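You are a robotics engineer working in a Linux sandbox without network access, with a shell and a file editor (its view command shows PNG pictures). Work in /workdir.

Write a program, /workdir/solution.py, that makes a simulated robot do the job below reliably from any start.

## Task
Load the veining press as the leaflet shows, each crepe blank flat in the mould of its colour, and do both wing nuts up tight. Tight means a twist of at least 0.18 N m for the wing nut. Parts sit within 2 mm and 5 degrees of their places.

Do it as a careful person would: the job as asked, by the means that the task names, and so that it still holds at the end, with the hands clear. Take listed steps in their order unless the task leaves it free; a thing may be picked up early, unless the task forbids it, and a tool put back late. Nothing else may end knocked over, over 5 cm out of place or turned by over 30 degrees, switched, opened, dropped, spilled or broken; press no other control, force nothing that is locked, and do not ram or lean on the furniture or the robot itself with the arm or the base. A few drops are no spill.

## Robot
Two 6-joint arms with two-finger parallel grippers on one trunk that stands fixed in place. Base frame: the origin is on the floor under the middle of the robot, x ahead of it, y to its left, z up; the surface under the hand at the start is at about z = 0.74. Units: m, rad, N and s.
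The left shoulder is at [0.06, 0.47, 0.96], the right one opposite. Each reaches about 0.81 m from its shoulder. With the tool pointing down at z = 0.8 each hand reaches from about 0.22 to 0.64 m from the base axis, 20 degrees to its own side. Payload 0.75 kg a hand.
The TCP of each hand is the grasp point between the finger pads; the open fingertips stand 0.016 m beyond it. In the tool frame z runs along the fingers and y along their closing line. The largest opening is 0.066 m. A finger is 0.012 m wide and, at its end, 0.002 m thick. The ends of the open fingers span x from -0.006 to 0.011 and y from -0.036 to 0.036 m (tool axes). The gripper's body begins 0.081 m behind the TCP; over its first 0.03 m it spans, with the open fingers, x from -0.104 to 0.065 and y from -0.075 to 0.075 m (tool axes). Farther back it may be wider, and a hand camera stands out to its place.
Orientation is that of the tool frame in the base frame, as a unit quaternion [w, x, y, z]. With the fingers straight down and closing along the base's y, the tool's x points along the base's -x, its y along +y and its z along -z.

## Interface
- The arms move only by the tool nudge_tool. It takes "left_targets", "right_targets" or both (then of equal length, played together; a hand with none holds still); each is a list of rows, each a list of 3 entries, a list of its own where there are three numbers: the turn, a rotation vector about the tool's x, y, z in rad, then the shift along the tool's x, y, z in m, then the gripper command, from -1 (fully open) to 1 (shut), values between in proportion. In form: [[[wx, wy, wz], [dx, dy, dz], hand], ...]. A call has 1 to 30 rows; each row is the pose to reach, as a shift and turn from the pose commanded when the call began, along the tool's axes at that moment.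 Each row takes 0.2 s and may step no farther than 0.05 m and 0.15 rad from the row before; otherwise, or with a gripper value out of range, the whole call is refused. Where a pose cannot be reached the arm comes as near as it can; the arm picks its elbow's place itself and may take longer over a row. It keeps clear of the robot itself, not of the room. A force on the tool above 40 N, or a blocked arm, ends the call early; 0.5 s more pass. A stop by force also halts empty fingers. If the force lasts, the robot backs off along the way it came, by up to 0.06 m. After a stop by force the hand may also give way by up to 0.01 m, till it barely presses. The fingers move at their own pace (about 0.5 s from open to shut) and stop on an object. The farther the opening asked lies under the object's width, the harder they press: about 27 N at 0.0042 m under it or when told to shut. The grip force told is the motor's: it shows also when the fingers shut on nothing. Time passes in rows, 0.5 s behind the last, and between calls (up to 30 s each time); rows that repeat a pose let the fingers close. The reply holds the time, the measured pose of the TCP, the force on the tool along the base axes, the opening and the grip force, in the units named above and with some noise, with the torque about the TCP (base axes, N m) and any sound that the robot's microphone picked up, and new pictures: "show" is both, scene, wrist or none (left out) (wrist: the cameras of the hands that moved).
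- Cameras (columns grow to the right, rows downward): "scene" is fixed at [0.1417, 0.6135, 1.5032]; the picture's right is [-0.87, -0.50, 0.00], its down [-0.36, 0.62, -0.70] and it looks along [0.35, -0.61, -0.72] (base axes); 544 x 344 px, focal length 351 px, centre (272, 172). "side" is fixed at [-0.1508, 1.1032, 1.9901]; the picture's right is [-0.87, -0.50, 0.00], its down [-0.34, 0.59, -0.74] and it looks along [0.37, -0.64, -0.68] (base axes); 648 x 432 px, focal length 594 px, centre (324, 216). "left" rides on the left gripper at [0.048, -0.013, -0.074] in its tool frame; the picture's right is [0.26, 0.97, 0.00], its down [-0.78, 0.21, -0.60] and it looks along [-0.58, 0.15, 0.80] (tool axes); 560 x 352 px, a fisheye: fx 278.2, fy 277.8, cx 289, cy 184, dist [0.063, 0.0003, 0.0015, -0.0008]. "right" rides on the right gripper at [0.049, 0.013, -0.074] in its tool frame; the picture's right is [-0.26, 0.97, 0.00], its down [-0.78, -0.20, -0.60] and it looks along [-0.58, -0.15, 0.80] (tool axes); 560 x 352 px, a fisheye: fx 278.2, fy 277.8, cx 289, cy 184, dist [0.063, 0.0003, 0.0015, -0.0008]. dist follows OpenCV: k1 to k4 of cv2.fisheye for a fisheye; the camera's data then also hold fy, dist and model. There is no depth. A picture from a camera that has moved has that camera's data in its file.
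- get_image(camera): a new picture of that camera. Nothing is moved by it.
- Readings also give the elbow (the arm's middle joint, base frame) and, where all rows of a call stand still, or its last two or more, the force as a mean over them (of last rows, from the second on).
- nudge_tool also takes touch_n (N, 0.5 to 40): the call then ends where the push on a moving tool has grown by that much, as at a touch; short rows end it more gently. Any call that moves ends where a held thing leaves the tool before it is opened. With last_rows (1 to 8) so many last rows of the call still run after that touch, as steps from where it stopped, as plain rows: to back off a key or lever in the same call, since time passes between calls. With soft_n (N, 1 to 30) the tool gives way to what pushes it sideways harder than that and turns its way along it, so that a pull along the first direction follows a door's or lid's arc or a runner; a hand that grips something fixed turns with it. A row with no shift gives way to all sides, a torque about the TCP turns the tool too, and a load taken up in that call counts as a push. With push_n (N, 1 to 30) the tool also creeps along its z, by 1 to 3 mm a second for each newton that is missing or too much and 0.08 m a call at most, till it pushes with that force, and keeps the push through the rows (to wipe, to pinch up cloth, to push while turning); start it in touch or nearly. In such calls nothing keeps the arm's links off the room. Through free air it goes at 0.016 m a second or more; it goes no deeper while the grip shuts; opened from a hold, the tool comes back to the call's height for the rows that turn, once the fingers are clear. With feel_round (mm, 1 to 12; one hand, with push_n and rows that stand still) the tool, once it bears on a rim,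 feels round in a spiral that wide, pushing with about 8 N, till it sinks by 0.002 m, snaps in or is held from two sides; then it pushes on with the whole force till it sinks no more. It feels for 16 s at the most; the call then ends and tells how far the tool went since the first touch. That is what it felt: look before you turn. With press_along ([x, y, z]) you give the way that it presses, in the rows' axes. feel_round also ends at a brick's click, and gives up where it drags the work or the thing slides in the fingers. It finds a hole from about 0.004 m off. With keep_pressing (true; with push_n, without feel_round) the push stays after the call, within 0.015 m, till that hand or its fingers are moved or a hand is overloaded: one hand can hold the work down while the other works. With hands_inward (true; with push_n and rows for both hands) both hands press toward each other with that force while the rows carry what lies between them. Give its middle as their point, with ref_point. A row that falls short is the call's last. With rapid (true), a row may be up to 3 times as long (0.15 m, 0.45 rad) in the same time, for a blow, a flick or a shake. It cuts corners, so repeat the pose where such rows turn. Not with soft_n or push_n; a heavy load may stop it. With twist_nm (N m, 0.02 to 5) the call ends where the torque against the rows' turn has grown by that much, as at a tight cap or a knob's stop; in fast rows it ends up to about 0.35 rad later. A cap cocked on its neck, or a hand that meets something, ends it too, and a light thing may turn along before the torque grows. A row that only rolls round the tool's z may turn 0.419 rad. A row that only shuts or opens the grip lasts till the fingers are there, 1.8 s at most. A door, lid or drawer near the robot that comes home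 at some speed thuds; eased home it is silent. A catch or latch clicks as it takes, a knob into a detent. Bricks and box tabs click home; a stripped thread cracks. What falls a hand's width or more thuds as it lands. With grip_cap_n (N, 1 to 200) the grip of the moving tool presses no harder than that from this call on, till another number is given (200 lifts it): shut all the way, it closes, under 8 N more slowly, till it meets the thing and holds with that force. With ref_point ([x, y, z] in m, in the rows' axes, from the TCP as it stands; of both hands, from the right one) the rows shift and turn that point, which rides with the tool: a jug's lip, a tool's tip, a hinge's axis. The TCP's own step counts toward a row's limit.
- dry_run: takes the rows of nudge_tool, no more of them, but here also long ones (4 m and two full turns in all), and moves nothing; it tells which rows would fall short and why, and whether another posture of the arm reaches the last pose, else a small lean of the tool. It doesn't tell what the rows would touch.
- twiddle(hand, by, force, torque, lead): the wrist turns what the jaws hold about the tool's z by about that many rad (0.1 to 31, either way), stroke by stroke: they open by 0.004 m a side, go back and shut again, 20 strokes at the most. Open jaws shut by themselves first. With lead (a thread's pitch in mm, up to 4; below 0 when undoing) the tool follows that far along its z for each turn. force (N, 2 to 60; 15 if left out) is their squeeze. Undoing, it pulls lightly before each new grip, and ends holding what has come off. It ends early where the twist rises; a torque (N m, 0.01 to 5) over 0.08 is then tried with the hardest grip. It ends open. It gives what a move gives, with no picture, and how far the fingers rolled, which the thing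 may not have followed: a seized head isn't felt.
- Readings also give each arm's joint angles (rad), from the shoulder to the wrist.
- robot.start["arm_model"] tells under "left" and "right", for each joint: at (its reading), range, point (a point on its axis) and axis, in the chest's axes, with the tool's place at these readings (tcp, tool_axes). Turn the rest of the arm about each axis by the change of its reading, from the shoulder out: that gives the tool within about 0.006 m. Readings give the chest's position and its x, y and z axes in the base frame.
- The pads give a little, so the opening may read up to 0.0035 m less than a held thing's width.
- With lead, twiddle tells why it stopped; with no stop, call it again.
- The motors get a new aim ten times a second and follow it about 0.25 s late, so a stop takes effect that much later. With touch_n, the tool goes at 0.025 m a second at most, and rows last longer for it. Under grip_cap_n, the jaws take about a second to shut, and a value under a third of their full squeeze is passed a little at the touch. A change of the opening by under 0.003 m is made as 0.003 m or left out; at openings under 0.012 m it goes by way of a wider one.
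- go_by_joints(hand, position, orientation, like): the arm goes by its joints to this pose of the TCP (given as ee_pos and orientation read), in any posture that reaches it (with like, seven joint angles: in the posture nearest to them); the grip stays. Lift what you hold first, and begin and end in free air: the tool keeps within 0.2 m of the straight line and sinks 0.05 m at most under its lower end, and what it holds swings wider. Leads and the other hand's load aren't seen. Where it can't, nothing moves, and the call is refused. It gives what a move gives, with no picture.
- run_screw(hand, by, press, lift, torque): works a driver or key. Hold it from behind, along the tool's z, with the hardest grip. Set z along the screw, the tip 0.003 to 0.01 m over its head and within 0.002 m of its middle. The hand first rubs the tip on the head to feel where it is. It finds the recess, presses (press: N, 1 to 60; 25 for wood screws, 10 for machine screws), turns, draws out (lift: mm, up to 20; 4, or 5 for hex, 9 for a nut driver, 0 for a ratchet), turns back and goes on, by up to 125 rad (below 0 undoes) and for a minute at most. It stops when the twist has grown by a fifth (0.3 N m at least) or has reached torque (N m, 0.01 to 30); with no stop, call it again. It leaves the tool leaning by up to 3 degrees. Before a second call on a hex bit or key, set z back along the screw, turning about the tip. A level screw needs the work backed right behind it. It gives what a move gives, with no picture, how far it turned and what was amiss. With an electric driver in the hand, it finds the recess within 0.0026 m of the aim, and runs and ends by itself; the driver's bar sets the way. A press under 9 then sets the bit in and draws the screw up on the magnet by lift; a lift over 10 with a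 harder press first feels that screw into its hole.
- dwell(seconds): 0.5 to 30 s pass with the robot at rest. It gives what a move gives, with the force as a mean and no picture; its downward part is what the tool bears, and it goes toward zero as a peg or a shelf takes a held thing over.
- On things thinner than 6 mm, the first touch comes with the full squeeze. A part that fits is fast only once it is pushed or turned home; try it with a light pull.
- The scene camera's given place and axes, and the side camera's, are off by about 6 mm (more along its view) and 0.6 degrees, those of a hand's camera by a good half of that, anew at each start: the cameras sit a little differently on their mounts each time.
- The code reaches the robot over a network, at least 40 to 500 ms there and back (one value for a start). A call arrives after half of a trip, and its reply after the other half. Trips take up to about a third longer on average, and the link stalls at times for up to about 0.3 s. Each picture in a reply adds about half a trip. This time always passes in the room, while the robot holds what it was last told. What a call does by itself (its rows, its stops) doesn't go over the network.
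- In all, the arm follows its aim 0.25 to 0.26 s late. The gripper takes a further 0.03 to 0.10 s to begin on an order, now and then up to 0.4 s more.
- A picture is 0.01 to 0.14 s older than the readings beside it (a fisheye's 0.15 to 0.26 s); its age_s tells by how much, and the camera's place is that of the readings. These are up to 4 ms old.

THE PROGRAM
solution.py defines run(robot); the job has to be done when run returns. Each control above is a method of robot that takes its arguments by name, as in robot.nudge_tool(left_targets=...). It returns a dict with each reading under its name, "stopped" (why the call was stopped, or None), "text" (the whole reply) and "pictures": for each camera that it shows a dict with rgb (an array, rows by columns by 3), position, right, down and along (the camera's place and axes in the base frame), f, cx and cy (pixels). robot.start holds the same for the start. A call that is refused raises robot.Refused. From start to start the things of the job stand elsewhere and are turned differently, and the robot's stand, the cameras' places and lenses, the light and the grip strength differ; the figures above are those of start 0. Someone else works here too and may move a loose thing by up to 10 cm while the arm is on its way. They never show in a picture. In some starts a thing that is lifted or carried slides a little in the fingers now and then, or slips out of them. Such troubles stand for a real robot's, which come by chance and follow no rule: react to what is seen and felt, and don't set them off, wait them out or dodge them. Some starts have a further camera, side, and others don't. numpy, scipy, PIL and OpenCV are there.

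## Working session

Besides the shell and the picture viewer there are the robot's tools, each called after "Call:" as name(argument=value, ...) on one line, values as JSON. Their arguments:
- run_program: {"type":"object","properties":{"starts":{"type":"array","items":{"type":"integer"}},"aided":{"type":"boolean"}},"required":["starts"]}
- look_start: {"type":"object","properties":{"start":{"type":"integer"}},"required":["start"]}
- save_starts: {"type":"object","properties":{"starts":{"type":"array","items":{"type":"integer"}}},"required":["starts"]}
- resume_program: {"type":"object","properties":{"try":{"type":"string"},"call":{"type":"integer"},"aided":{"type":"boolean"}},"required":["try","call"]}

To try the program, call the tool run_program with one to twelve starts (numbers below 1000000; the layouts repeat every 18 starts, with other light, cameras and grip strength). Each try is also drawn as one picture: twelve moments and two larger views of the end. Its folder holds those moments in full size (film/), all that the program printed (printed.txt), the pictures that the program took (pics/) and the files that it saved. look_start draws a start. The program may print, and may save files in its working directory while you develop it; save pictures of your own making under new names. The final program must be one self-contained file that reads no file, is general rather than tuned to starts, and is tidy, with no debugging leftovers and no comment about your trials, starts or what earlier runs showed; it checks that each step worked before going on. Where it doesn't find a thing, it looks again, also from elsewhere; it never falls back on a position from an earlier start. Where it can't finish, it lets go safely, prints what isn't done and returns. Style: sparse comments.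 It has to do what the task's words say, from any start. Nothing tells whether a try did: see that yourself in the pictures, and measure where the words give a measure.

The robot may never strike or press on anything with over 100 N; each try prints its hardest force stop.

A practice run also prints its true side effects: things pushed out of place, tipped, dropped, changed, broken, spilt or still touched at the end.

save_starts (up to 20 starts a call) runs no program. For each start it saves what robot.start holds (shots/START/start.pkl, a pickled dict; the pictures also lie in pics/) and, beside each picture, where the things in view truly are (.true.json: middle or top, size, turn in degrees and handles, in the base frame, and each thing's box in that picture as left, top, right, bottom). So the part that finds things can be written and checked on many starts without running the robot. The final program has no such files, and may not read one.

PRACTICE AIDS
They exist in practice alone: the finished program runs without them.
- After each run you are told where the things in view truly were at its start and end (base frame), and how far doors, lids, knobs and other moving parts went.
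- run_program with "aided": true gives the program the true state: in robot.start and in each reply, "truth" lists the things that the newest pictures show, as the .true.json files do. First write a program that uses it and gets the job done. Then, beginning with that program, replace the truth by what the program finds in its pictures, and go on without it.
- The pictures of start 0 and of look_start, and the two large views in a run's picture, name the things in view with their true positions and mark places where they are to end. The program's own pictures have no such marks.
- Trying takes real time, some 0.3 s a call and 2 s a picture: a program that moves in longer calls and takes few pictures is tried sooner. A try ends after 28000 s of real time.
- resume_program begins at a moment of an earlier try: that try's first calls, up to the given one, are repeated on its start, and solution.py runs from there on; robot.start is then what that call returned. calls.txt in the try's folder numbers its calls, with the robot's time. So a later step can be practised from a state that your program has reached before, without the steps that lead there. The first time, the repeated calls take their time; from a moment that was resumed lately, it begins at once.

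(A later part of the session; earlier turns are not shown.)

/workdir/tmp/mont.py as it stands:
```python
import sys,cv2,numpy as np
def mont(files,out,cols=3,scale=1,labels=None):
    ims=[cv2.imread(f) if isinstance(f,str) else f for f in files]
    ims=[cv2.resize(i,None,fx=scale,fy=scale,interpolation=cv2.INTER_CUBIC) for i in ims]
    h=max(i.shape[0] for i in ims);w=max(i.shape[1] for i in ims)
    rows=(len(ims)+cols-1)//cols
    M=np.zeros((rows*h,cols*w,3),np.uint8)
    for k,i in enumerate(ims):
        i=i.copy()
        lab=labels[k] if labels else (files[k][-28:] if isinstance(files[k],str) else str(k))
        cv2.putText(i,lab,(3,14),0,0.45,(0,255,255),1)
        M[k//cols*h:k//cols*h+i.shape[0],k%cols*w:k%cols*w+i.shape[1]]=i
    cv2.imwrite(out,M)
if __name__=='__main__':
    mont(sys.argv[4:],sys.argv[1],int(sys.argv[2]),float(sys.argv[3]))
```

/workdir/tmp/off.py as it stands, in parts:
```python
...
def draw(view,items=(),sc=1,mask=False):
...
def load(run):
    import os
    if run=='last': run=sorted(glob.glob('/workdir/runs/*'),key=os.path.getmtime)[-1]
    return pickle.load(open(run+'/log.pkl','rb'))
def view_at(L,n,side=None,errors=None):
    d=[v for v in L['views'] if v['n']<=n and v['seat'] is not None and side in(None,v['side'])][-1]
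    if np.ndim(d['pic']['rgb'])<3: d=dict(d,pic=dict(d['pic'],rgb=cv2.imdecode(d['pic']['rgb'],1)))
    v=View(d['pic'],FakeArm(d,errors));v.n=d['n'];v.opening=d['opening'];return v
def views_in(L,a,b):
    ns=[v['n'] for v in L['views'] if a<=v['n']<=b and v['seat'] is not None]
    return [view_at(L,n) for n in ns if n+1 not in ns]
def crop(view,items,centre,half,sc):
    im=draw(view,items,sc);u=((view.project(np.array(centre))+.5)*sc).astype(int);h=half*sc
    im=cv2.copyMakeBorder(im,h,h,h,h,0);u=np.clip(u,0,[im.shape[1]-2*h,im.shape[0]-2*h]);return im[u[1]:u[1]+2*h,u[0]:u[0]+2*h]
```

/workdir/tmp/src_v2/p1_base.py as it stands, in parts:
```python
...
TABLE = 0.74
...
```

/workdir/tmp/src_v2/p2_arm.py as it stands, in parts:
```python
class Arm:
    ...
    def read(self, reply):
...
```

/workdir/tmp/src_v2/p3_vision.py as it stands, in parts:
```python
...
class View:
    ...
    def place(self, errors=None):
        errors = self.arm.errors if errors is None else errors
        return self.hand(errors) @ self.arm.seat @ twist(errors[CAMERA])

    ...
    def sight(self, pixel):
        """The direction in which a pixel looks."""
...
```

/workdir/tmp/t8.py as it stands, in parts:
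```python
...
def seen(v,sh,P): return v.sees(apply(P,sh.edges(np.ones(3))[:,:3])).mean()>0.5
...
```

View /workdir/tmp/a.png

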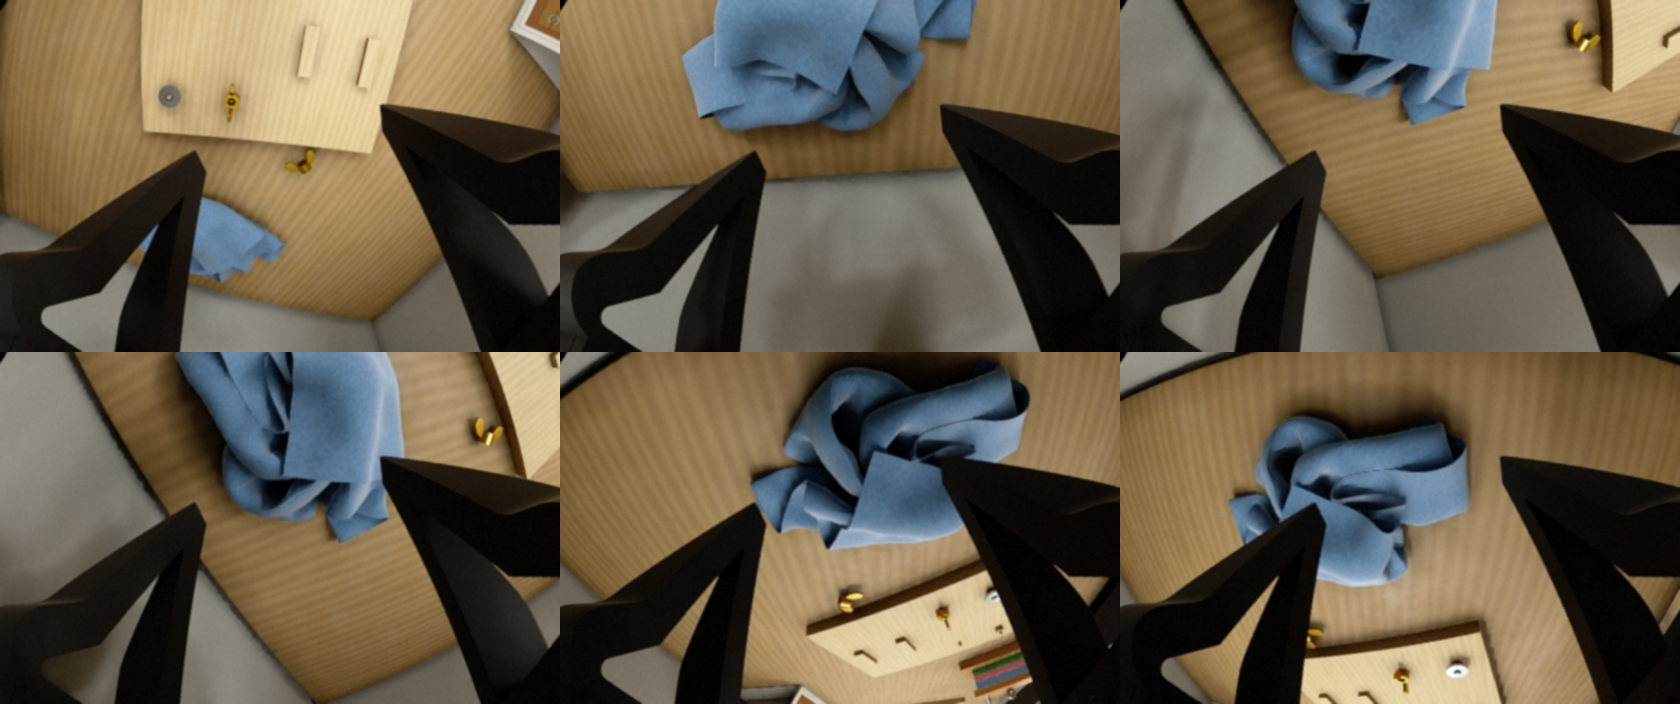

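```bash
cd /workdir && cat > tmp/a3.py <<'EOF'
exec(open('tmp/off.py').read())
L=load('runs/075_start28')
def hit(v,px,z=TABLE):
    s=v.sight(np.array(px,float));e=v.place()[:3,3];return e+s*(z-e[2])/s[2]
v=view_at(L,917);print([hit(v,p) for p in((100,190),(300,173),(370,171))])
v=view_at(L,920);print([hit(v,p) for p in((60,10),(170,160),(257,277),(380,235))])
EOF
python3 tmp/a3.py; grep -n "run_program\|wall" -r start0/pics/*.json | head -3; python3 - <<'EOF'
import glob,json
for f in sorted(glob.glob('/workdir/shots/*/pics/*side.true.json')+glob.glob('/workdir/shots/*/pics/*scene.true.json'))[:60]:
    t=json.load(open(f)); t=t if isinstance(t,list) else t.get('things',t)
    print(f.split('/')[3],[(x['name'][:12],x['centre']) for x in t if 'shirt' in x['name'] or 'napkin' in x['name']])
EOF
```

```text
[array([ 0.31, -0.64,  0.74]), array([ 0.54, -0.64,  0.74]), array([ 0.61, -0.64,  0.74])]
[array([ 0.48, -0.64,  0.74]), array([ 0.63, -0.63,  0.74]), array([ 0.93, -0.64,  0.74]), array([ 0.93, -0.41,  0.74])]
0 [('blue linen n', [0.527, -0.51, 0.76])]
0 [('blue linen n', [0.527, -0.51, 0.76])]
1 [('blue linen n', [0.527, -0.51, 0.76])]
1 [('blue linen n', [0.527, -0.51, 0.76])]
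10 []
10 []
11 []
11 []
12 [('blue linen n', [0.527, -0.61, 0.76])]
12 [('blue linen n', [0.527, -0.61, 0.76])]
13 []
13 []
14 []
14 []
15 [('blue linen n', [0.527, -0.51, 0.76])]
15 [('blue linen n', [0.527, -0.51, 0.76])]
16 [('blue linen n', [0.527, -0.51, 0.76])]
16 [('blue linen n', [0.527, -0.51, 0.76])]
17 [('blue linen n', [0.527, -0.61, 0.76])]
17 [('blue linen n', [0.527, -0.61, 0.76])]
2 [('blue linen n', [0.527, -0.56, 0.76])]
2 [('blue linen n', [0.527, -0.56, 0.76])]
3 [('blue linen n', [0.527, -0.61, 0.76])]
3 [('blue linen n', [0.527, -0.61, 0.76])]
4 [('yellow t-shi', [0.568, 0.568, 0.775]), ('blue linen n', [0.527, -0.61, 0.76])]
4 [('yellow t-shi', [0.568, 0.568, 0.775]), ('blue linen n', [0.527, -0.61, 0.76])]
5 [('blue linen n', [0.527, -0.61, 0.76])]
5 [('blue linen n', [0.527, -0.61, 0.76])]
6 [('blue linen n', [0.527, -0.61, 0.76])]
6 [('blue linen n', [0.527, -0.61, 0.76])]
7 [('blue linen n', [0.527, -0.61, 0.76])]
7 [('blue linen n', [0.527, -0.61, 0.76])]
8 [('blue linen n', [0.527, -0.61, 0.76])]
8 [('blue linen n', [0.527, -0.61, 0.76])]
9 [('blue linen n', [0.527, -0.56, 0.76])]
9 [('blue linen n', [0.527, -0.56, 0.76])]
```

```bash
cd /workdir && for r in runs/06[6-9]_* runs/07[0-2]_*; do [ -f $r/dbg.txt ] && echo "$(basename $r): $(grep -E 'STOP|!!' $r/dbg.txt | cut -c1-130 | sed 's/^ *[0-9]* #[0-9]* *//' | cut -c1-100| tr '\n' '|')"; done
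```

```text
066_start0: !! TROUBLE the leaf blank is not under the fingers|!! TROUBLE the leaf blank is not under the fingers|STOP right stopped in row 8 (right hand): the torque grew by the amount asked; the commanded pose is|!! TROUBLE the wing nut is not in the fingers as it was|STOP right stopped in row 10 (right hand): the torque grew by the amount asked; the commanded pose i|
066_start1: STOP right stopped in row 10 (right hand): the torque grew by the amount asked; the commanded pose i|STOP right stopped in row 12 (right hand): the torque grew by the amount asked; the commanded pose i|
066_start13: STOP right stopped in row 10 (right hand): the torque grew by the amount asked; the commanded pose i|STOP right stopped in row 10 (right hand): the torque grew by the amount asked; the commanded pose i|
066_start17: !! TROUBLE a wing nut is not between the fingers|STOP right stopped in row 11 (right hand): the torque grew by the amount asked; the commanded pose i|STOP right stopped in row 12 (right hand): the torque grew by the amount asked; the commanded pose i|
066_start3: STOP right stopped in row 16 (right hand): the held thing left the tool; the commanded pose is now t|!! TROUBLE the right arm was stopped on its way|!! TROUBLE the leaf blank can't be taken as it lies|!! TROUBLE the leaf blank can't be taken as it lies|!! TROUBLE the leaf blank can't be taken as it lies|!! TROUBLE the leaf blank can't be taken as it lies|!! TROUBLE the leaf blank can't be taken as it lies|!! TROUBLE the leaf blank can't be taken as it lies|!! TROUBLE the leaf blank can't be taken as it lies|!! TROUBLE the leaf blank can't be taken as it lies|!! TROUBLE the leaf blank can't be taken as it lies|!! TROUBLE the leaf blank can't be taken as it lies|!! TROUBLE the leaf blank can't be taken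 as it lies|
066_start9: !! TROUBLE the wing nut can't be reached as it lies|!! TROUBLE the wing nut can't be reached as it lies|!! TROUBLE the wing nut can't be reached as it lies|!! TROUBLE the wing nut can't be reached as it lies|!! TROUBLE the wing nut can't be reached as it lies|!! TROUBLE the wing nut can't be reached as it lies|!! TROUBLE the wing nut can't be reached as it lies|!! TROUBLE the wing nut can't be reached as it lies|!! TROUBLE the wing nut can't be reached as it lies|!! TROUBLE the wing nut can't be reached as it lies|!! TROUBLE the wing nut can't be reached as it lies|!! TROUBLE the wing nut can't be reached as it lies|
067_start3: STOP left ['left hand out of reach, approached as far as the arm can: row 27 (row 27: joint 6 at its|!! TROUBLE the left arm was stopped on its way|!! TROUBLE the leaf blank can't be taken as it lies|!! TROUBLE the leaf blank can't be taken as it lies|!! TROUBLE the leaf blank can't be taken as it lies|!! TROUBLE the leaf blank can't be taken as it lies|!! TROUBLE the leaf blank can't be taken as it lies|!! TROUBLE the leaf blank can't be taken as it lies|!! TROUBLE the leaf blank can't be taken as it lies|!! TROUBLE the leaf blank can't be taken as it lies|!! TROUBLE the leaf blank can't be taken as it lies|!! TROUBLE the leaf blank can't be taken as it lies|!! TROUBLE the leaf blank can't be taken as it lies|
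068_start3: 
069_start9: 
070_start21: STOP right stopped in row 2 (right hand): the held thing left the tool; the commanded pose is now th|STOP right stopped in row 9 (right hand): the torque grew by the amount asked; the commanded pose is|!! TROUBLE a wing nut has tipped in the fingers|STOP right stopped in row 11 (right hand): the torque grew by the amount asked; the commanded pose i|
070_start22: STOP right stopped in row 10 (right hand): the torque grew by the amount asked; the commanded pose i|STOP right stopped in row 11 (right hand): the torque grew by the amount asked; the commanded pose i|
070_start23: !! TROUBLE the leaf blank is not in the fingers as it was|STOP right stopped in row 3 (right hand): the torque grew by the amount asked; the commanded pose is|STOP right stopped in row 10 (right hand): the torque grew by the amount asked; the commanded pose i|
070_start24: !! TROUBLE the leaf blank is not in the fingers as it was|STOP right stopped in row 9 (right hand): the torque grew by the amount asked; the commanded pose is|STOP right stopped in row 11 (right hand): the torque grew by the amount asked; the commanded pose i|
070_start27: !! TROUBLE the leaf blank is not in the fingers as it was|STOP left stopped in row 5 (left hand): the held thing left the tool; the commanded pose is now the |!! TROUBLE the cover mould is not in the fingers as it was|STOP right stopped in row 5 (right hand): the held thing left the tool; the commanded pose is now th|!! TROUBLE the wing nut is not in the fingers as it was|STOP right stopped in row 10 (right hand): the torque grew by the amount asked; the commanded pose i|STOP right stopped in row 11 (right hand): the torque grew by the amount asked; the commanded pose i|
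070_start28: STOP right stopped in row 9 (right hand): the torque grew by the amount asked; the commanded pose is|STOP right stopped in row 10 (right hand): the torque grew by the amount asked; the commanded pose i|
070_start32: !! TROUBLE the pressure plate would not go over the studs|!! TROUBLE the pressure plate is no longer where it was|STOP right stopped in row 10 (right hand): the torque grew by the amount asked; the commanded pose i|STOP right stopped in row 10 (right hand): the torque grew by the amount asked; the commanded pose i|
070_start33: !! TROUBLE the leaf blank is not in the fingers as it was|STOP right stopped in row 11 (right hand): the torque grew by the amount asked; the commanded pose i|!! TROUBLE a wing nut can't be reached as it lies|!! TROUBLE the wing nut was not found|!! TROUBLE a wing nut can't be reached as it lies|!! TROUBLE a wing nut can't be reached as it lies|!! TROUBLE a wing nut can't be reached as it lies|!! TROUBLE a wing nut can't be reached as it lies|!! TROUBLE a wing nut can't be reached as it lies|!! TROUBLE a wing nut can't be reached as it lies|!! TROUBLE a wing nut can't be reached as it lies|!! TROUBLE a wing nut can't be reached as it lies|!! TROUBLE a wing nut can't be reached as it lies|!! TROUBLE a wing nut can't be reached as it lies|
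071_start33: STOP right stopped in row 10 (right hand): the torque grew by the amount asked; the commanded pose i|
072_start18: STOP right stopped in row 10 (right hand): the torque grew by the amount asked; the commanded pose i|!! TROUBLE the wing nut was not found|STOP right stopped in row 4 (right hand): the torque grew by the amount asked; the commanded pose is|
072_start19: STOP left stopped in row 5 (left hand): the held thing left the tool; the commanded pose is now the |!! TROUBLE the leaf mould is not in the fingers as it was|!! TROUBLE the leaf mould can't be reached as it lies|STOP right stopped in row 8 (right hand): the held thing left the tool; the commanded pose is now th|!! TROUBLE the right arm was stopped on its way|STOP right stopped in row 9 (right hand): the torque grew by the amount asked; the commanded pose is|STOP right stopped in row 7 (right hand): the held thing left the tool; the commanded pose is now th|!! TROUBLE the right arm was stopped on its way|!! TROUBLE the fingers missed the wing nut|STOP right stopped in row 10 (right hand): the torque grew by the amount asked; the commanded pose i|
072_start20: !! TROUBLE the cover mould is not in the fingers as it was|STOP right stopped in row 10 (right hand): the torque grew by the amount asked; the commanded pose i|STOP right stopped in row 10 (right hand): the torque grew by the amount asked; the commanded pose i|
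072_start25: !! TROUBLE the right arm does not reach|STOP right stopped in row 9 (right hand): the held thing left the tool; the commanded pose is now th|!! TROUBLE the right arm was stopped on its way|!! TROUBLE the petal blank was not found|!! TROUBLE the petal blank was not found|!! TROUBLE the petal blank was not found|!! TROUBLE the petal blank was not found|!! TROUBLE the petal blank was not found|!! TROUBLE the petal blank was not found|!! TROUBLE the petal blank was not found|!! TROUBLE the petal blank was not found|!! TROUBLE the petal blank was not found|!! TROUBLE the petal blank was not found|!! TROUBLE the petal blank was not found|
072_start26: !! TROUBLE the petal blank is not under the fingers|STOP right stopped in row 5 (right hand): the held thing left the tool; the commanded pose is now th|!! TROUBLE the wing nut is not in the fingers as it was|STOP right stopped in row 12 (right hand): the torque grew by the amount asked; the commanded pose i|STOP right stopped in row 7 (right hand): the torque grew by the amount asked; the commanded pose is|
072_start29: STOP right stopped in row 15 (right hand): the torque grew by the amount asked; the commanded pose i|STOP right stopped in row 11 (right hand): the torque grew by the amount asked; the commanded pose i|
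072_start30: !! TROUBLE the fingers missed the leaf blank|!! TROUBLE the leaf blank can't be reached as it lies|!! TROUBLE the leaf blank can't be reached as it lies|STOP right stopped in row 10 (right hand): the torque grew by the amount asked; the commanded pose i|STOP right stopped in row 10 (right hand): the torque grew by the amount asked; the commanded pose i|
072_start31: STOP right stopped in row 11 (right hand): the torque grew by the amount asked; the commanded pose i|!! TROUBLE a wing nut has tipped in the fingers|!! TROUBLE a wing nut has tipped in the fingers|STOP right stopped in row 12 (right hand): the torque grew by the amount asked; the commanded pose i|
```

```bash
cd /workdir && for r in runs/075_*; do echo "== $r"; grep -A1 -E '>> DROPPED' $r/dbg.txt | grep -E "DROPPED|TRUTH" | cut -c1-200 | sed 's/^ *[0-9]* #[0-9]* *//' | paste - - | sed 's/opening.*TRUTH//; s/hand (\([^y]*\)yaw[^)]*)/\1/' | cut -c1-190; done
```

```text
== runs/075_start19
>> DROPPED leaf blank row 13 373.2 38.9 877.0   [('leaf mould', [311.0, -40.0, 769.0], -140.0, 0), ('wired leaf b', [386.0, 51.0, 741.0], -48.0, 0)]
>> DROPPED petal blank row 0 369.8 -52.3 901.9   [('petal mould', [312.0, -40.0, 783.0], 40.0, 0), ('wired petal ', [440.0, -26.0, 741.0], -167.0, 180)]
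>> DROPPED cover mould row 19 490.6 151.9 836.8   [('cover mould', [523.0, 181.0, 747.0], 151.0, 0)]
>> DROPPED pressure plate row 7 469.4 217.5 836.1   [('pressure pla', [479.0, 243.0, 761.0], -137.0, 11)]
>> DROPPED washer0 row 9 310.2 -49.6 885.4   [('thick washer', [315.0, -44.0, 819.0], -2.0, 0), ('thick washer', [399.0, -292.0, 767.0], -98.0, 0)]
>> DROPPED wing nut1 row 2 330.7 -32.6 969.0   [('wing nut', [347.0, -19.0, 825.0], -55.0, 122), ('wing nut', [367.0, -11.0, 831.0], -16.0, 0)]
== runs/075_start21
>> DROPPED leaf blank row 2 593.1 -212.1 839.3   [('leaf mould', [305.0, -30.0, 769.0], -172.0, 0), ('wired leaf b', [628.0, -329.0, 767.0], -94.0, 28), ('veining pres', [833.0, 35.0, 873.0]
>> DROPPED petal mould row 16 401.4 155.0 873.0   [('petal mould', [408.0, 170.0, 764.0], -165.0, 12), ('wired petal ', [565.0, -347.0, 767.0], -96.0, 0)]
>> DROPPED petal blank row 11 543.2 -190.2 848.6   [('petal mould', [303.0, -29.0, 783.0], -172.0, 0), ('wired petal ', [567.0, -208.0, 741.0], -22.0, 180)]
>> DROPPED cover mould row 7 580.9 198.2 835.1   [('cover mould', [613.0, 225.0, 768.0], -113.0, 7)]
>> DROPPED wing nut0 row 11 339.4 -66.0 905.0   [('wing nut', [609.0, -470.0, 748.0], 5.0, 90), ('wing nut', [272.0, -98.0, 747.0], -154.0, 122)]
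>> DROPPED wing nut1 row 4 291.2 -130.5 785.1   [('wing nut', [361.0, -31.0, 831.0], 96.0, 0), ('wing nut', [297.0, -125.0, 748.0], -163.0, 90)]
== runs/075_start23
>> DROPPED leaf blank row 14 323.3 30.5 885.8   [('leaf mould', [306.0, -13.0, 769.0], 151.0, 0), ('wired leaf b', [351.0, 31.0, 741.0], -30.0, 0)]
>> DROPPED petal mould row 4 315.1 -18.3 895.2   [('petal mould', [303.0, -15.0, 783.0], -140.0, 0), ('wired petal ', [574.0, -317.0, 767.0], -99.0, 0)]
>> DROPPED cover mould row 18 289.7 -21.1 883.9   [('cover mould', [252.0, -81.0, 775.0], -119.0, 21)]
>> DROPPED pressure plate row 7 341.2 22.4 883.6   [('pressure pla', [317.0, 75.0, 784.0], -120.0, 155)]
>> DROPPED washer0 row 20 288.9 -76.8 924.0   [('thick washer', [285.0, -73.0, 741.0], 19.0, 0), ('thick washer', [431.0, -356.0, 767.0], -99.0, 0)]
>> DROPPED washer1 row 5 350.3 -165.0 850.5   [('thick washer', [247.0, 18.0, 819.0], 57.0, 0), ('thick washer', [401.0, -235.0, 741.0], 38.0, 0)]
>> DROPPED wing nut0 row 3 350.9 -1.8 893.6   [('wing nut', [367.0, 35.0, 748.0], 120.0, 90), ('wing nut', [474.0, -386.0, 766.0], -47.0, 90)]
>> DROPPED wing nut1 row 3 417.5 -74.2 908.6   [('wing nut', [244.0, 13.0, 831.0], 0.0, 0), ('wing nut', [496.0, -30.0, 750.0], 161.0, 0)]
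== runs/075_start24
>> DROPPED leaf blank row 1 376.6 41.8 918.6   [('leaf mould', [308.0, -21.0, 769.0], 173.0, 0), ('wired leaf b', [435.0, 33.0, 741.0], -56.0, 180)]
>> DROPPED petal mould row 19 399.5 130.9 836.3   [('petal mould', [396.0, 146.0, 763.0], 157.0, 11), ('wired petal ', [566.0, -323.0, 767.0], -99.0, 0)]
>> DROPPED petal blank row 9 436.8 -30.7 871.0   [('petal mould', [308.0, -20.0, 783.0], -7.0, 0), ('wired petal ', [495.0, -104.0, 741.0], -44.0, 0)]
>> DROPPED cover mould row 23 293.3 -128.8 921.3   [('cover mould', [330.0, -97.0, 747.0], 172.0, 180)]
>> DROPPED pressure plate row 10 398.2 7.7 886.5   [('pressure pla', [439.0, 88.0, 767.0], -116.0, 1)]
>> DROPPED wing nut0 row 11 484.4 -87.7 893.3   [('wing nut', [546.0, -77.0, 750.0], 154.0, 0), ('wing nut', [465.0, -408.0, 766.0], 164.0, 90)]
>> DROPPED wing nut1 row 14 301.5 8.3 928.4   [('wing nut', [241.0, -16.0, 831.0], -14.0, 0), ('wing nut', [368.0, -126.0, 748.0], 50.0, 90)]
== runs/075_start27
>> DROPPED leaf mould row 21 433.6 40.0 921.8   [('leaf mould', [471.0, 67.0, 747.0], 160.0, 0), ('wired leaf b', [632.0, -262.0, 767.0], -83.0, 0), ('veining pres', [841.0, -25.0, 873.0], -
>> DROPPED leaf blank row 10 545.8 -142.4 852.1   [('leaf mould', [313.0, -26.0, 769.0], 12.0, 0), ('wired leaf b', [579.0, -168.0, 759.0], -24.0, 0), ('veining pres', [841.0, -25.0, 873.0],
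>> DROPPED petal mould row 17 438.1 81.3 864.6   [('petal mould', [460.0, 100.0, 747.0], 152.0, 0), ('wired petal ', [568.0, -270.0, 767.0], -83.0, 0)]
>> DROPPED petal blank row 0 543.2 -208.7 833.5   [('petal mould', [313.0, -25.0, 783.0], -168.0, 0), ('wired petal ', [567.0, -270.0, 767.0], -83.0, 0)]
>> DROPPED cover mould row 4 630.9 248.8 802.1   [('cover mould', [637.0, 249.0, 773.0], -97.0, 0)]
>> DROPPED washer1 row 17 320.5 10.7 866.9   [('thick washer', [377.0, -10.0, 819.0], 63.0, 0), ('thick washer', [311.0, 43.0, 741.0], 5.0, 0)]
>> DROPPED wing nut0 row 1 482.5 -268.6 859.4   [('wing nut', [679.0, -136.0, 747.0], -23.0, 122), ('wing nut', [523.0, -355.0, 766.0], -36.0, 90)]
>> DROPPED wing nut1 row 4 310.2 -49.1 885.6   [('wing nut', [300.0, -9.0, 828.0], 91.0, 0), ('wing nut', [378.0, -21.0, 831.0], -7.0, 0)]
== runs/075_start28
>> DROPPED leaf mould row 5 508.8 305.3 822.1   [('leaf mould', [535.0, 315.0, 771.0], -128.0, 7), ('wired leaf b', [594.0, -206.0, 767.0], -71.0, 0), ('veining pres', [833.0, 160.0, 873.0],
>> DROPPED petal blank row 12 302.9 80.7 933.8   [('petal mould', [317.0, -38.0, 783.0], -160.0, 0), ('wired petal ', [314.0, 78.0, 741.0], 7.0, 0)]
>> DROPPED cover mould row 6 566.2 191.1 836.2   [('cover mould', [593.0, 242.0, 765.0], -141.0, 7)]
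>> DROPPED washer0 row 6 311.8 -22.6 908.6   [('thick washer', [369.0, -80.0, 741.0], -73.0, 0), ('thick washer', [423.0, -327.0, 767.0], -72.0, 0)]
== runs/075_start32
>> DROPPED leaf mould row 3 545.3 215.1 835.2   [('leaf mould', [563.0, 244.0, 773.0], -107.0, 0), ('wired leaf b', [637.0, -299.0, 767.0], -81.0, 0), ('veining pres', [844.0, -21.0, 873.0],
>> DROPPED leaf blank row 12 387.7 26.3 863.7   [('leaf mould', [312.0, -9.0, 769.0], 157.0, 0), ('wired leaf b', [420.0, 9.0, 741.0], -21.0, 0)]
>> DROPPED petal blank row 6 377.6 14.8 930.2   [('petal mould', [311.0, -8.0, 783.0], 157.0, 0), ('wired petal ', [363.0, 36.0, 741.0], -33.0, 0)]
>> DROPPED cover mould row 1 306.2 -17.4 899.7   [('cover mould', [241.0, -142.0, 747.0], -122.0, 0)]
>> DROPPED pressure plate row 20 358.0 30.7 872.4   [('pressure pla', [388.0, 66.0, 747.0], 140.0, 0)]
>> DROPPED wing nut0 row 14 387.0 5.9 894.1   [('wing nut', [518.0, -436.0, 748.0], -11.0, 91), ('wing nut', [384.0, 6.0, 772.0], -70.0, 0)]
>> DROPPED wing nut1 row 5 471.0 -193.4 854.5   [('wing nut', [518.0, -316.0, 766.0], -30.0, 90), ('wing nut', [248.0, 10.0, 831.0], -173.0, 0)]
== runs/075_start33
>> DROPPED leaf mould row 7 521.7 294.7 828.7   [('leaf mould', [557.0, 307.0, 781.0], -100.0, 12), ('wired leaf b', [602.0, -250.0, 767.0], -94.0, 0), ('veining pres', [847.0, 67.0, 873.0],
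>> DROPPED petal mould row 1 420.2 276.2 820.9   [('petal mould', [418.0, 286.0, 773.0], -82.0, 0), ('wired petal ', [537.0, -246.0, 767.0], -94.0, 0)]
>> DROPPED petal blank row 1 517.5 -145.3 841.0   [('petal mould', [313.0, -35.0, 783.0], 28.0, 0), ('wired petal ', [535.0, -245.0, 767.0], -93.0, 0)]
>> DROPPED pressure plate row 3 487.4 330.5 807.9   [('pressure pla', [488.0, 329.0, 773.0], -69.0, 0)]
>> DROPPED washer0 row 11 295.3 -41.2 887.2   [('thick washer', [303.0, -39.0, 819.0], 16.0, 0), ('thick washer', [398.0, -297.0, 767.0], -94.0, 0)]
>> DROPPED wing nut1 row 0 474.3 -173.6 840.8   [('wing nut', [377.0, -22.0, 831.0], -18.0, 0), ('wing nut', [497.0, -196.0, 765.0], -140.0, 122)]
```

```bash
cd /workdir && grep -A8 "DROPPED cover" runs/075_start24/dbg.txt | cut -c1-150; grep -A8 "DROPPED leaf blank" runs/075_start24/dbg.txt | cut -c1-150;  grep -A8 "DROPPED petal blank" runs/075_start24/dbg.txt | cut -c1-150; grep -A8 "DROPPED petal blank" runs/075_start19/dbg.txt | cut -c1-150; grep -A12 "DROPPED pressure" runs/075_start23/dbg.txt | cut -c1-150; ls tmp/*leaflet* start0/pics; ls runs/075_start24/pics | head -3
```

```text
1347 #747 >> DROPPED cover mould row 23 hand (293.3 -128.8 921.3 yaw 164.7 tilt 160.4 roll -12) opening 0.0
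1347 #748 TRUTH [('cover mould', [330.0, -97.0, 747.0], 172.0, 180)]
1348 #749 !! TROUBLE the left arm was stopped on its way
1352 #753 recover left -> None
1376 #765 measure_leaning left cover mould -> (334.2 -97.6 740.0 yaw -8.2 tilt 0.7 roll -0)
1376 #765 measure left cover mould -> (334.2 -97.6 740.0 yaw -8.2 tilt 0.7 roll -0)
1376 #765 plan shove cover mould right toolz [ 0. -0. -1.] by [-30.31 -34.29   0.  ]
1419 #770 measure right cover mould -> (334.1 -99.6 740.6 yaw -8.1 tilt 0.5 roll -0)
1446 #785 measure right cover mould -> (321.3 -112.7 740.4 yaw -7.7 tilt 0.3 roll 0)
 611 #276 >> DROPPED leaf blank row 1 hand (376.6 41.8 918.6 yaw 146.3 tilt 167.9 roll -5) opening 0.0
 611 #277 TRUTH [('leaf mould', [308.0, -21.0, 769.0], 173.0, 0), ('wired leaf b', [435.0, 33.0, 741.0], -56.0, 180)]
 612 #278 measure right leaf mould TROUBLE the right arm was stopped on its way
 612 #278 !! TROUBLE the right arm was stopped on its way
 617 #282 recover right -> None
 640 #294 measure_leaning right leaf blank -> (438.8 31.9 739.6 yaw -56.6 tilt 2.4 roll -1)
 640 #294 measure right leaf blank -> (438.8 31.9 739.6 yaw -56.6 tilt 2.4 roll -1)
 668 #302 measure left leaf blank -> (440.0 31.9 739.4 yaw -56.3 tilt 1.1 roll 0)
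 668 #302 pick left leaf blank at (440.0 31.9 740.0 yaw -56.3 tilt 0.0 roll 0) toolz [ 0.  0. -1.] tooly [0.83 0.55 0.  ] seat [ 0.   0.  16.6]
1124 #594 >> DROPPED petal blank row 9 hand (436.8 -30.7 871.0 yaw 156.6 tilt 174.2 roll 4) opening 0.0
1124 #595 TRUTH [('petal mould', [308.0, -20.0, 783.0], -7.0, 0), ('wired petal ', [495.0, -104.0, 741.0], -44.0, 0)]
1124 #596 measure right petal mould TROUBLE the right arm was stopped on its way
1124 #596 !! TROUBLE the right arm was stopped on its way
1129 #600 recover right -> None
1142 #606 measure_leaning right petal blank -> None
1142 #606 measure right petal blank -> None
1154 #612 measure right petal blank -> (499.6 -107.3 740.2 yaw -43.9 tilt 0.3 roll 0)
1154 #612 find right petal blank -> (499.6 -107.3 740.2 yaw -43.9 tilt 0.3 roll 0)
1107 #542 >> DROPPED petal blank row 0 hand (369.8 -52.3 901.9 yaw 138.3 tilt 166.3 roll 11) opening 0.0
1107 #543 TRUTH [('petal mould', [312.0, -40.0, 783.0], 40.0, 0), ('wired petal ', [440.0, -26.0, 741.0], -167.0, 180)]
1108 #544 measure right petal mould TROUBLE the right arm was stopped on its way
1108 #544 !! TROUBLE the right arm was stopped on its way
1112 #548 recover right -> None
1140 #561 measure_leaning right petal blank -> (441.7 -22.6 739.5 yaw 13.5 tilt 1.7 roll 2)
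1140 #561 measure right petal blank -> (441.7 -22.6 739.5 yaw 13.5 tilt 1.7 roll 2)
1140 #561 pick right petal blank at (441.7 -22.6 740.0 yaw 13.5 tilt 0.0 roll 0) toolz [ 0.  0. -1.] tooly [-0.23  0.97  0.  ] seat [ 0.   0.  16.6]
1164 #577    held petal blank m 0.96 moved [-1.4   1.14  1.24 -0.98 -6.84 -1.1 ]
1429 #692 >> DROPPED pressure plate row 7 hand (341.2 22.4 883.6 yaw 171.2 tilt 171.7 roll -0) opening 0.0
1429 #693 TRUTH [('pressure pla', [317.0, 75.0, 784.0], -120.0, 155)]
1430 #694 !! TROUBLE the left arm was stopped on its way
1435 #698 recover left -> None
1459 #710 measure_leaning left pressure plate -> None
1459 #710 measure left pressure plate -> None
1492 #722 measure_leaning left pressure plate -> (320.6 72.2 786.0 yaw 57.9 tilt 17.6 roll -17)
1492 #722 measure left pressure plate -> (320.6 72.2 786.0 yaw 57.9 tilt 17.6 roll -17)
1492 #722 find left pressure plate -> (320.6 72.2 786.0 yaw 57.9 tilt 17.6 roll -17)
1492 #722 pick left pressure plate at (320.6 72.2 786.0 yaw 57.9 tilt 17.6 roll -17) toolz [-0.26 -0.29 -0.92] tooly [-0.83  0.55  0.06] seat [ 0.3   
1503 #726 !! TROUBLE the pressure plate is no longer where it was
1507 #729 recover left -> None
1532 #740 measure_leaning left pressure plate -> None
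start0/pics:
000_left.json
000_left.png
000_right.json
000_right.png
000_scene.json
000_scene.png
000_side.json
000_side.png
000_left.json
000_left.png
000_right.jsonls: cannot access 'tmp/*leaflet*': No such file or directory
```

```bash
cd /workdir && cat > tmp/a3.py <<'EOF'
exec(open('tmp/off.py').read())
L=load('runs/075_start24');L2=load('runs/075_start19')
rows=[]
def row(L,a,b,c,half=70,sc=3,k=4):
    ims=[crop(v,[],c,half,sc) for v in views_in(L,a,b)][-k:]
    return np.hstack(ims+[0*ims[0]]*(k-len(ims)))
rows=[row(L,284,294,(0.4388,0.032,0.741)),row(L,607,618,(0.4996,-0.107,0.741)),row(L2,550,561,(0.4417,-0.0226,0.741)),row(L,754,765,(0.334,-0.0976,0.754),105,2)]
cv2.imwrite('tmp/a.png',np.vstack(rows))
EOF
python3 tmp/a3.py
```

```text
(no output)
```

View /workdir/tmp/a.png

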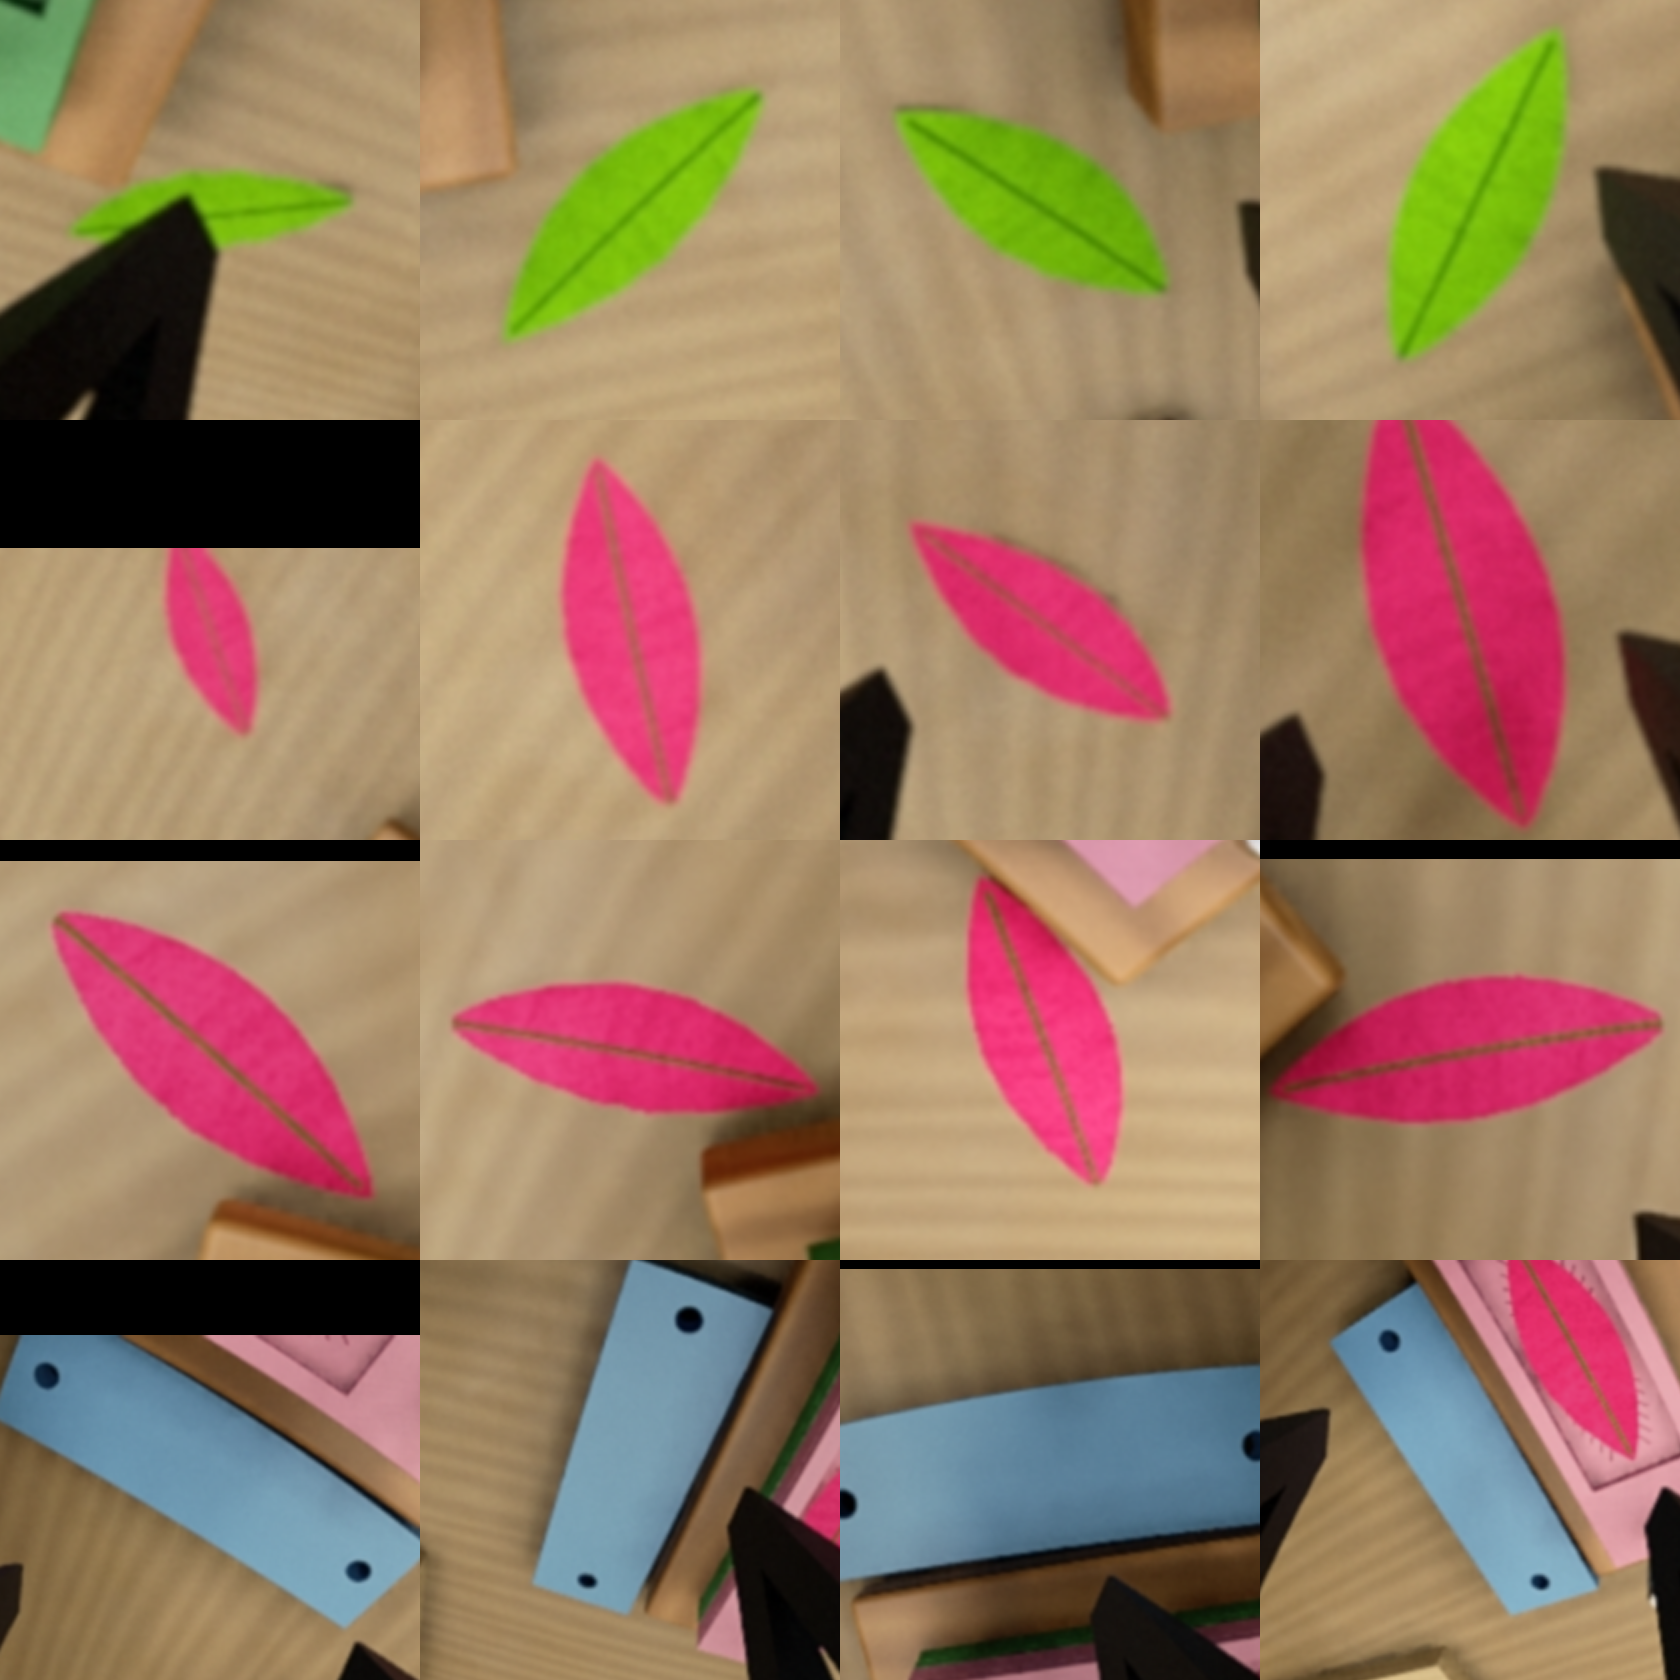

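```bash
cd /workdir && grep -E "measure left (leaf|petal|cover) mould|measure left pressure" runs/075_start33/dbg.txt | head -12 | cut -c1-120; cat > tmp/a3.py <<'EOF'
exec(open('tmp/off.py').read())
import re
L=load('runs/075_start33')
ims=[];seen={}
for l in open('runs/075_start33/dbg.txt'):
    m=re.match(r' *\d+ #(\d+) measure left (\w+) (mould|plate) -> \(([-\d.]+) ([-\d.]+) ([-\d.]+)',l)
    if m and m[2] not in seen and float(m[5])>200:
        n=int(m[1]);seen[m[2]]=1
        ims+=[draw(v,[],1) for v in views_in(L,n-6,n)[-2:]]
cv2.imwrite('tmp/a.png',np.vstack([np.hstack(ims[i:i+2]) for i in range(0,len(ims),2)]))
EOF
python3 tmp/a3.py
```

```text
 598 #225 measure left leaf mould -> (559.1 353.8 766.4 yaw 109.6 tilt 1.6 roll -0)
 663 #256 measure left leaf mould -> (554.7 307.1 773.8 yaw 80.2 tilt 11.5 roll -5)
 755 #296 measure left leaf mould -> (315.0 -34.5 762.7 yaw -152.0 tilt 0.8 roll 0)
 867 #345 measure left petal mould -> (416.2 302.6 766.1 yaw 109.6 tilt 0.2 roll -0)
 937 #377 measure left petal mould -> (417.5 286.3 766.1 yaw 97.7 tilt 0.1 roll -0)
1024 #418 measure left petal mould -> (313.6 -34.6 776.5 yaw -151.6 tilt 0.2 roll 0)
1193 #495 measure left cover mould -> (630.8 379.5 766.1 yaw 109.6 tilt 0.1 roll -0)
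1274 #538 measure left cover mould -> (313.7 -34.8 790.4 yaw -151.5 tilt 0.2 roll -0)
1285 #542 measure left pressure plate -> (487.9 328.6 765.9 yaw 109.7 tilt 0.3 roll -0)
1338 #569 measure left pressure plate -> (486.9 329.5 766.1 yaw 110.9 tilt 0.1 roll -0)
1422 #611 measure left pressure plate -> (313.4 -34.5 804.3 yaw -151.5 tilt 0.0 roll -0)
```

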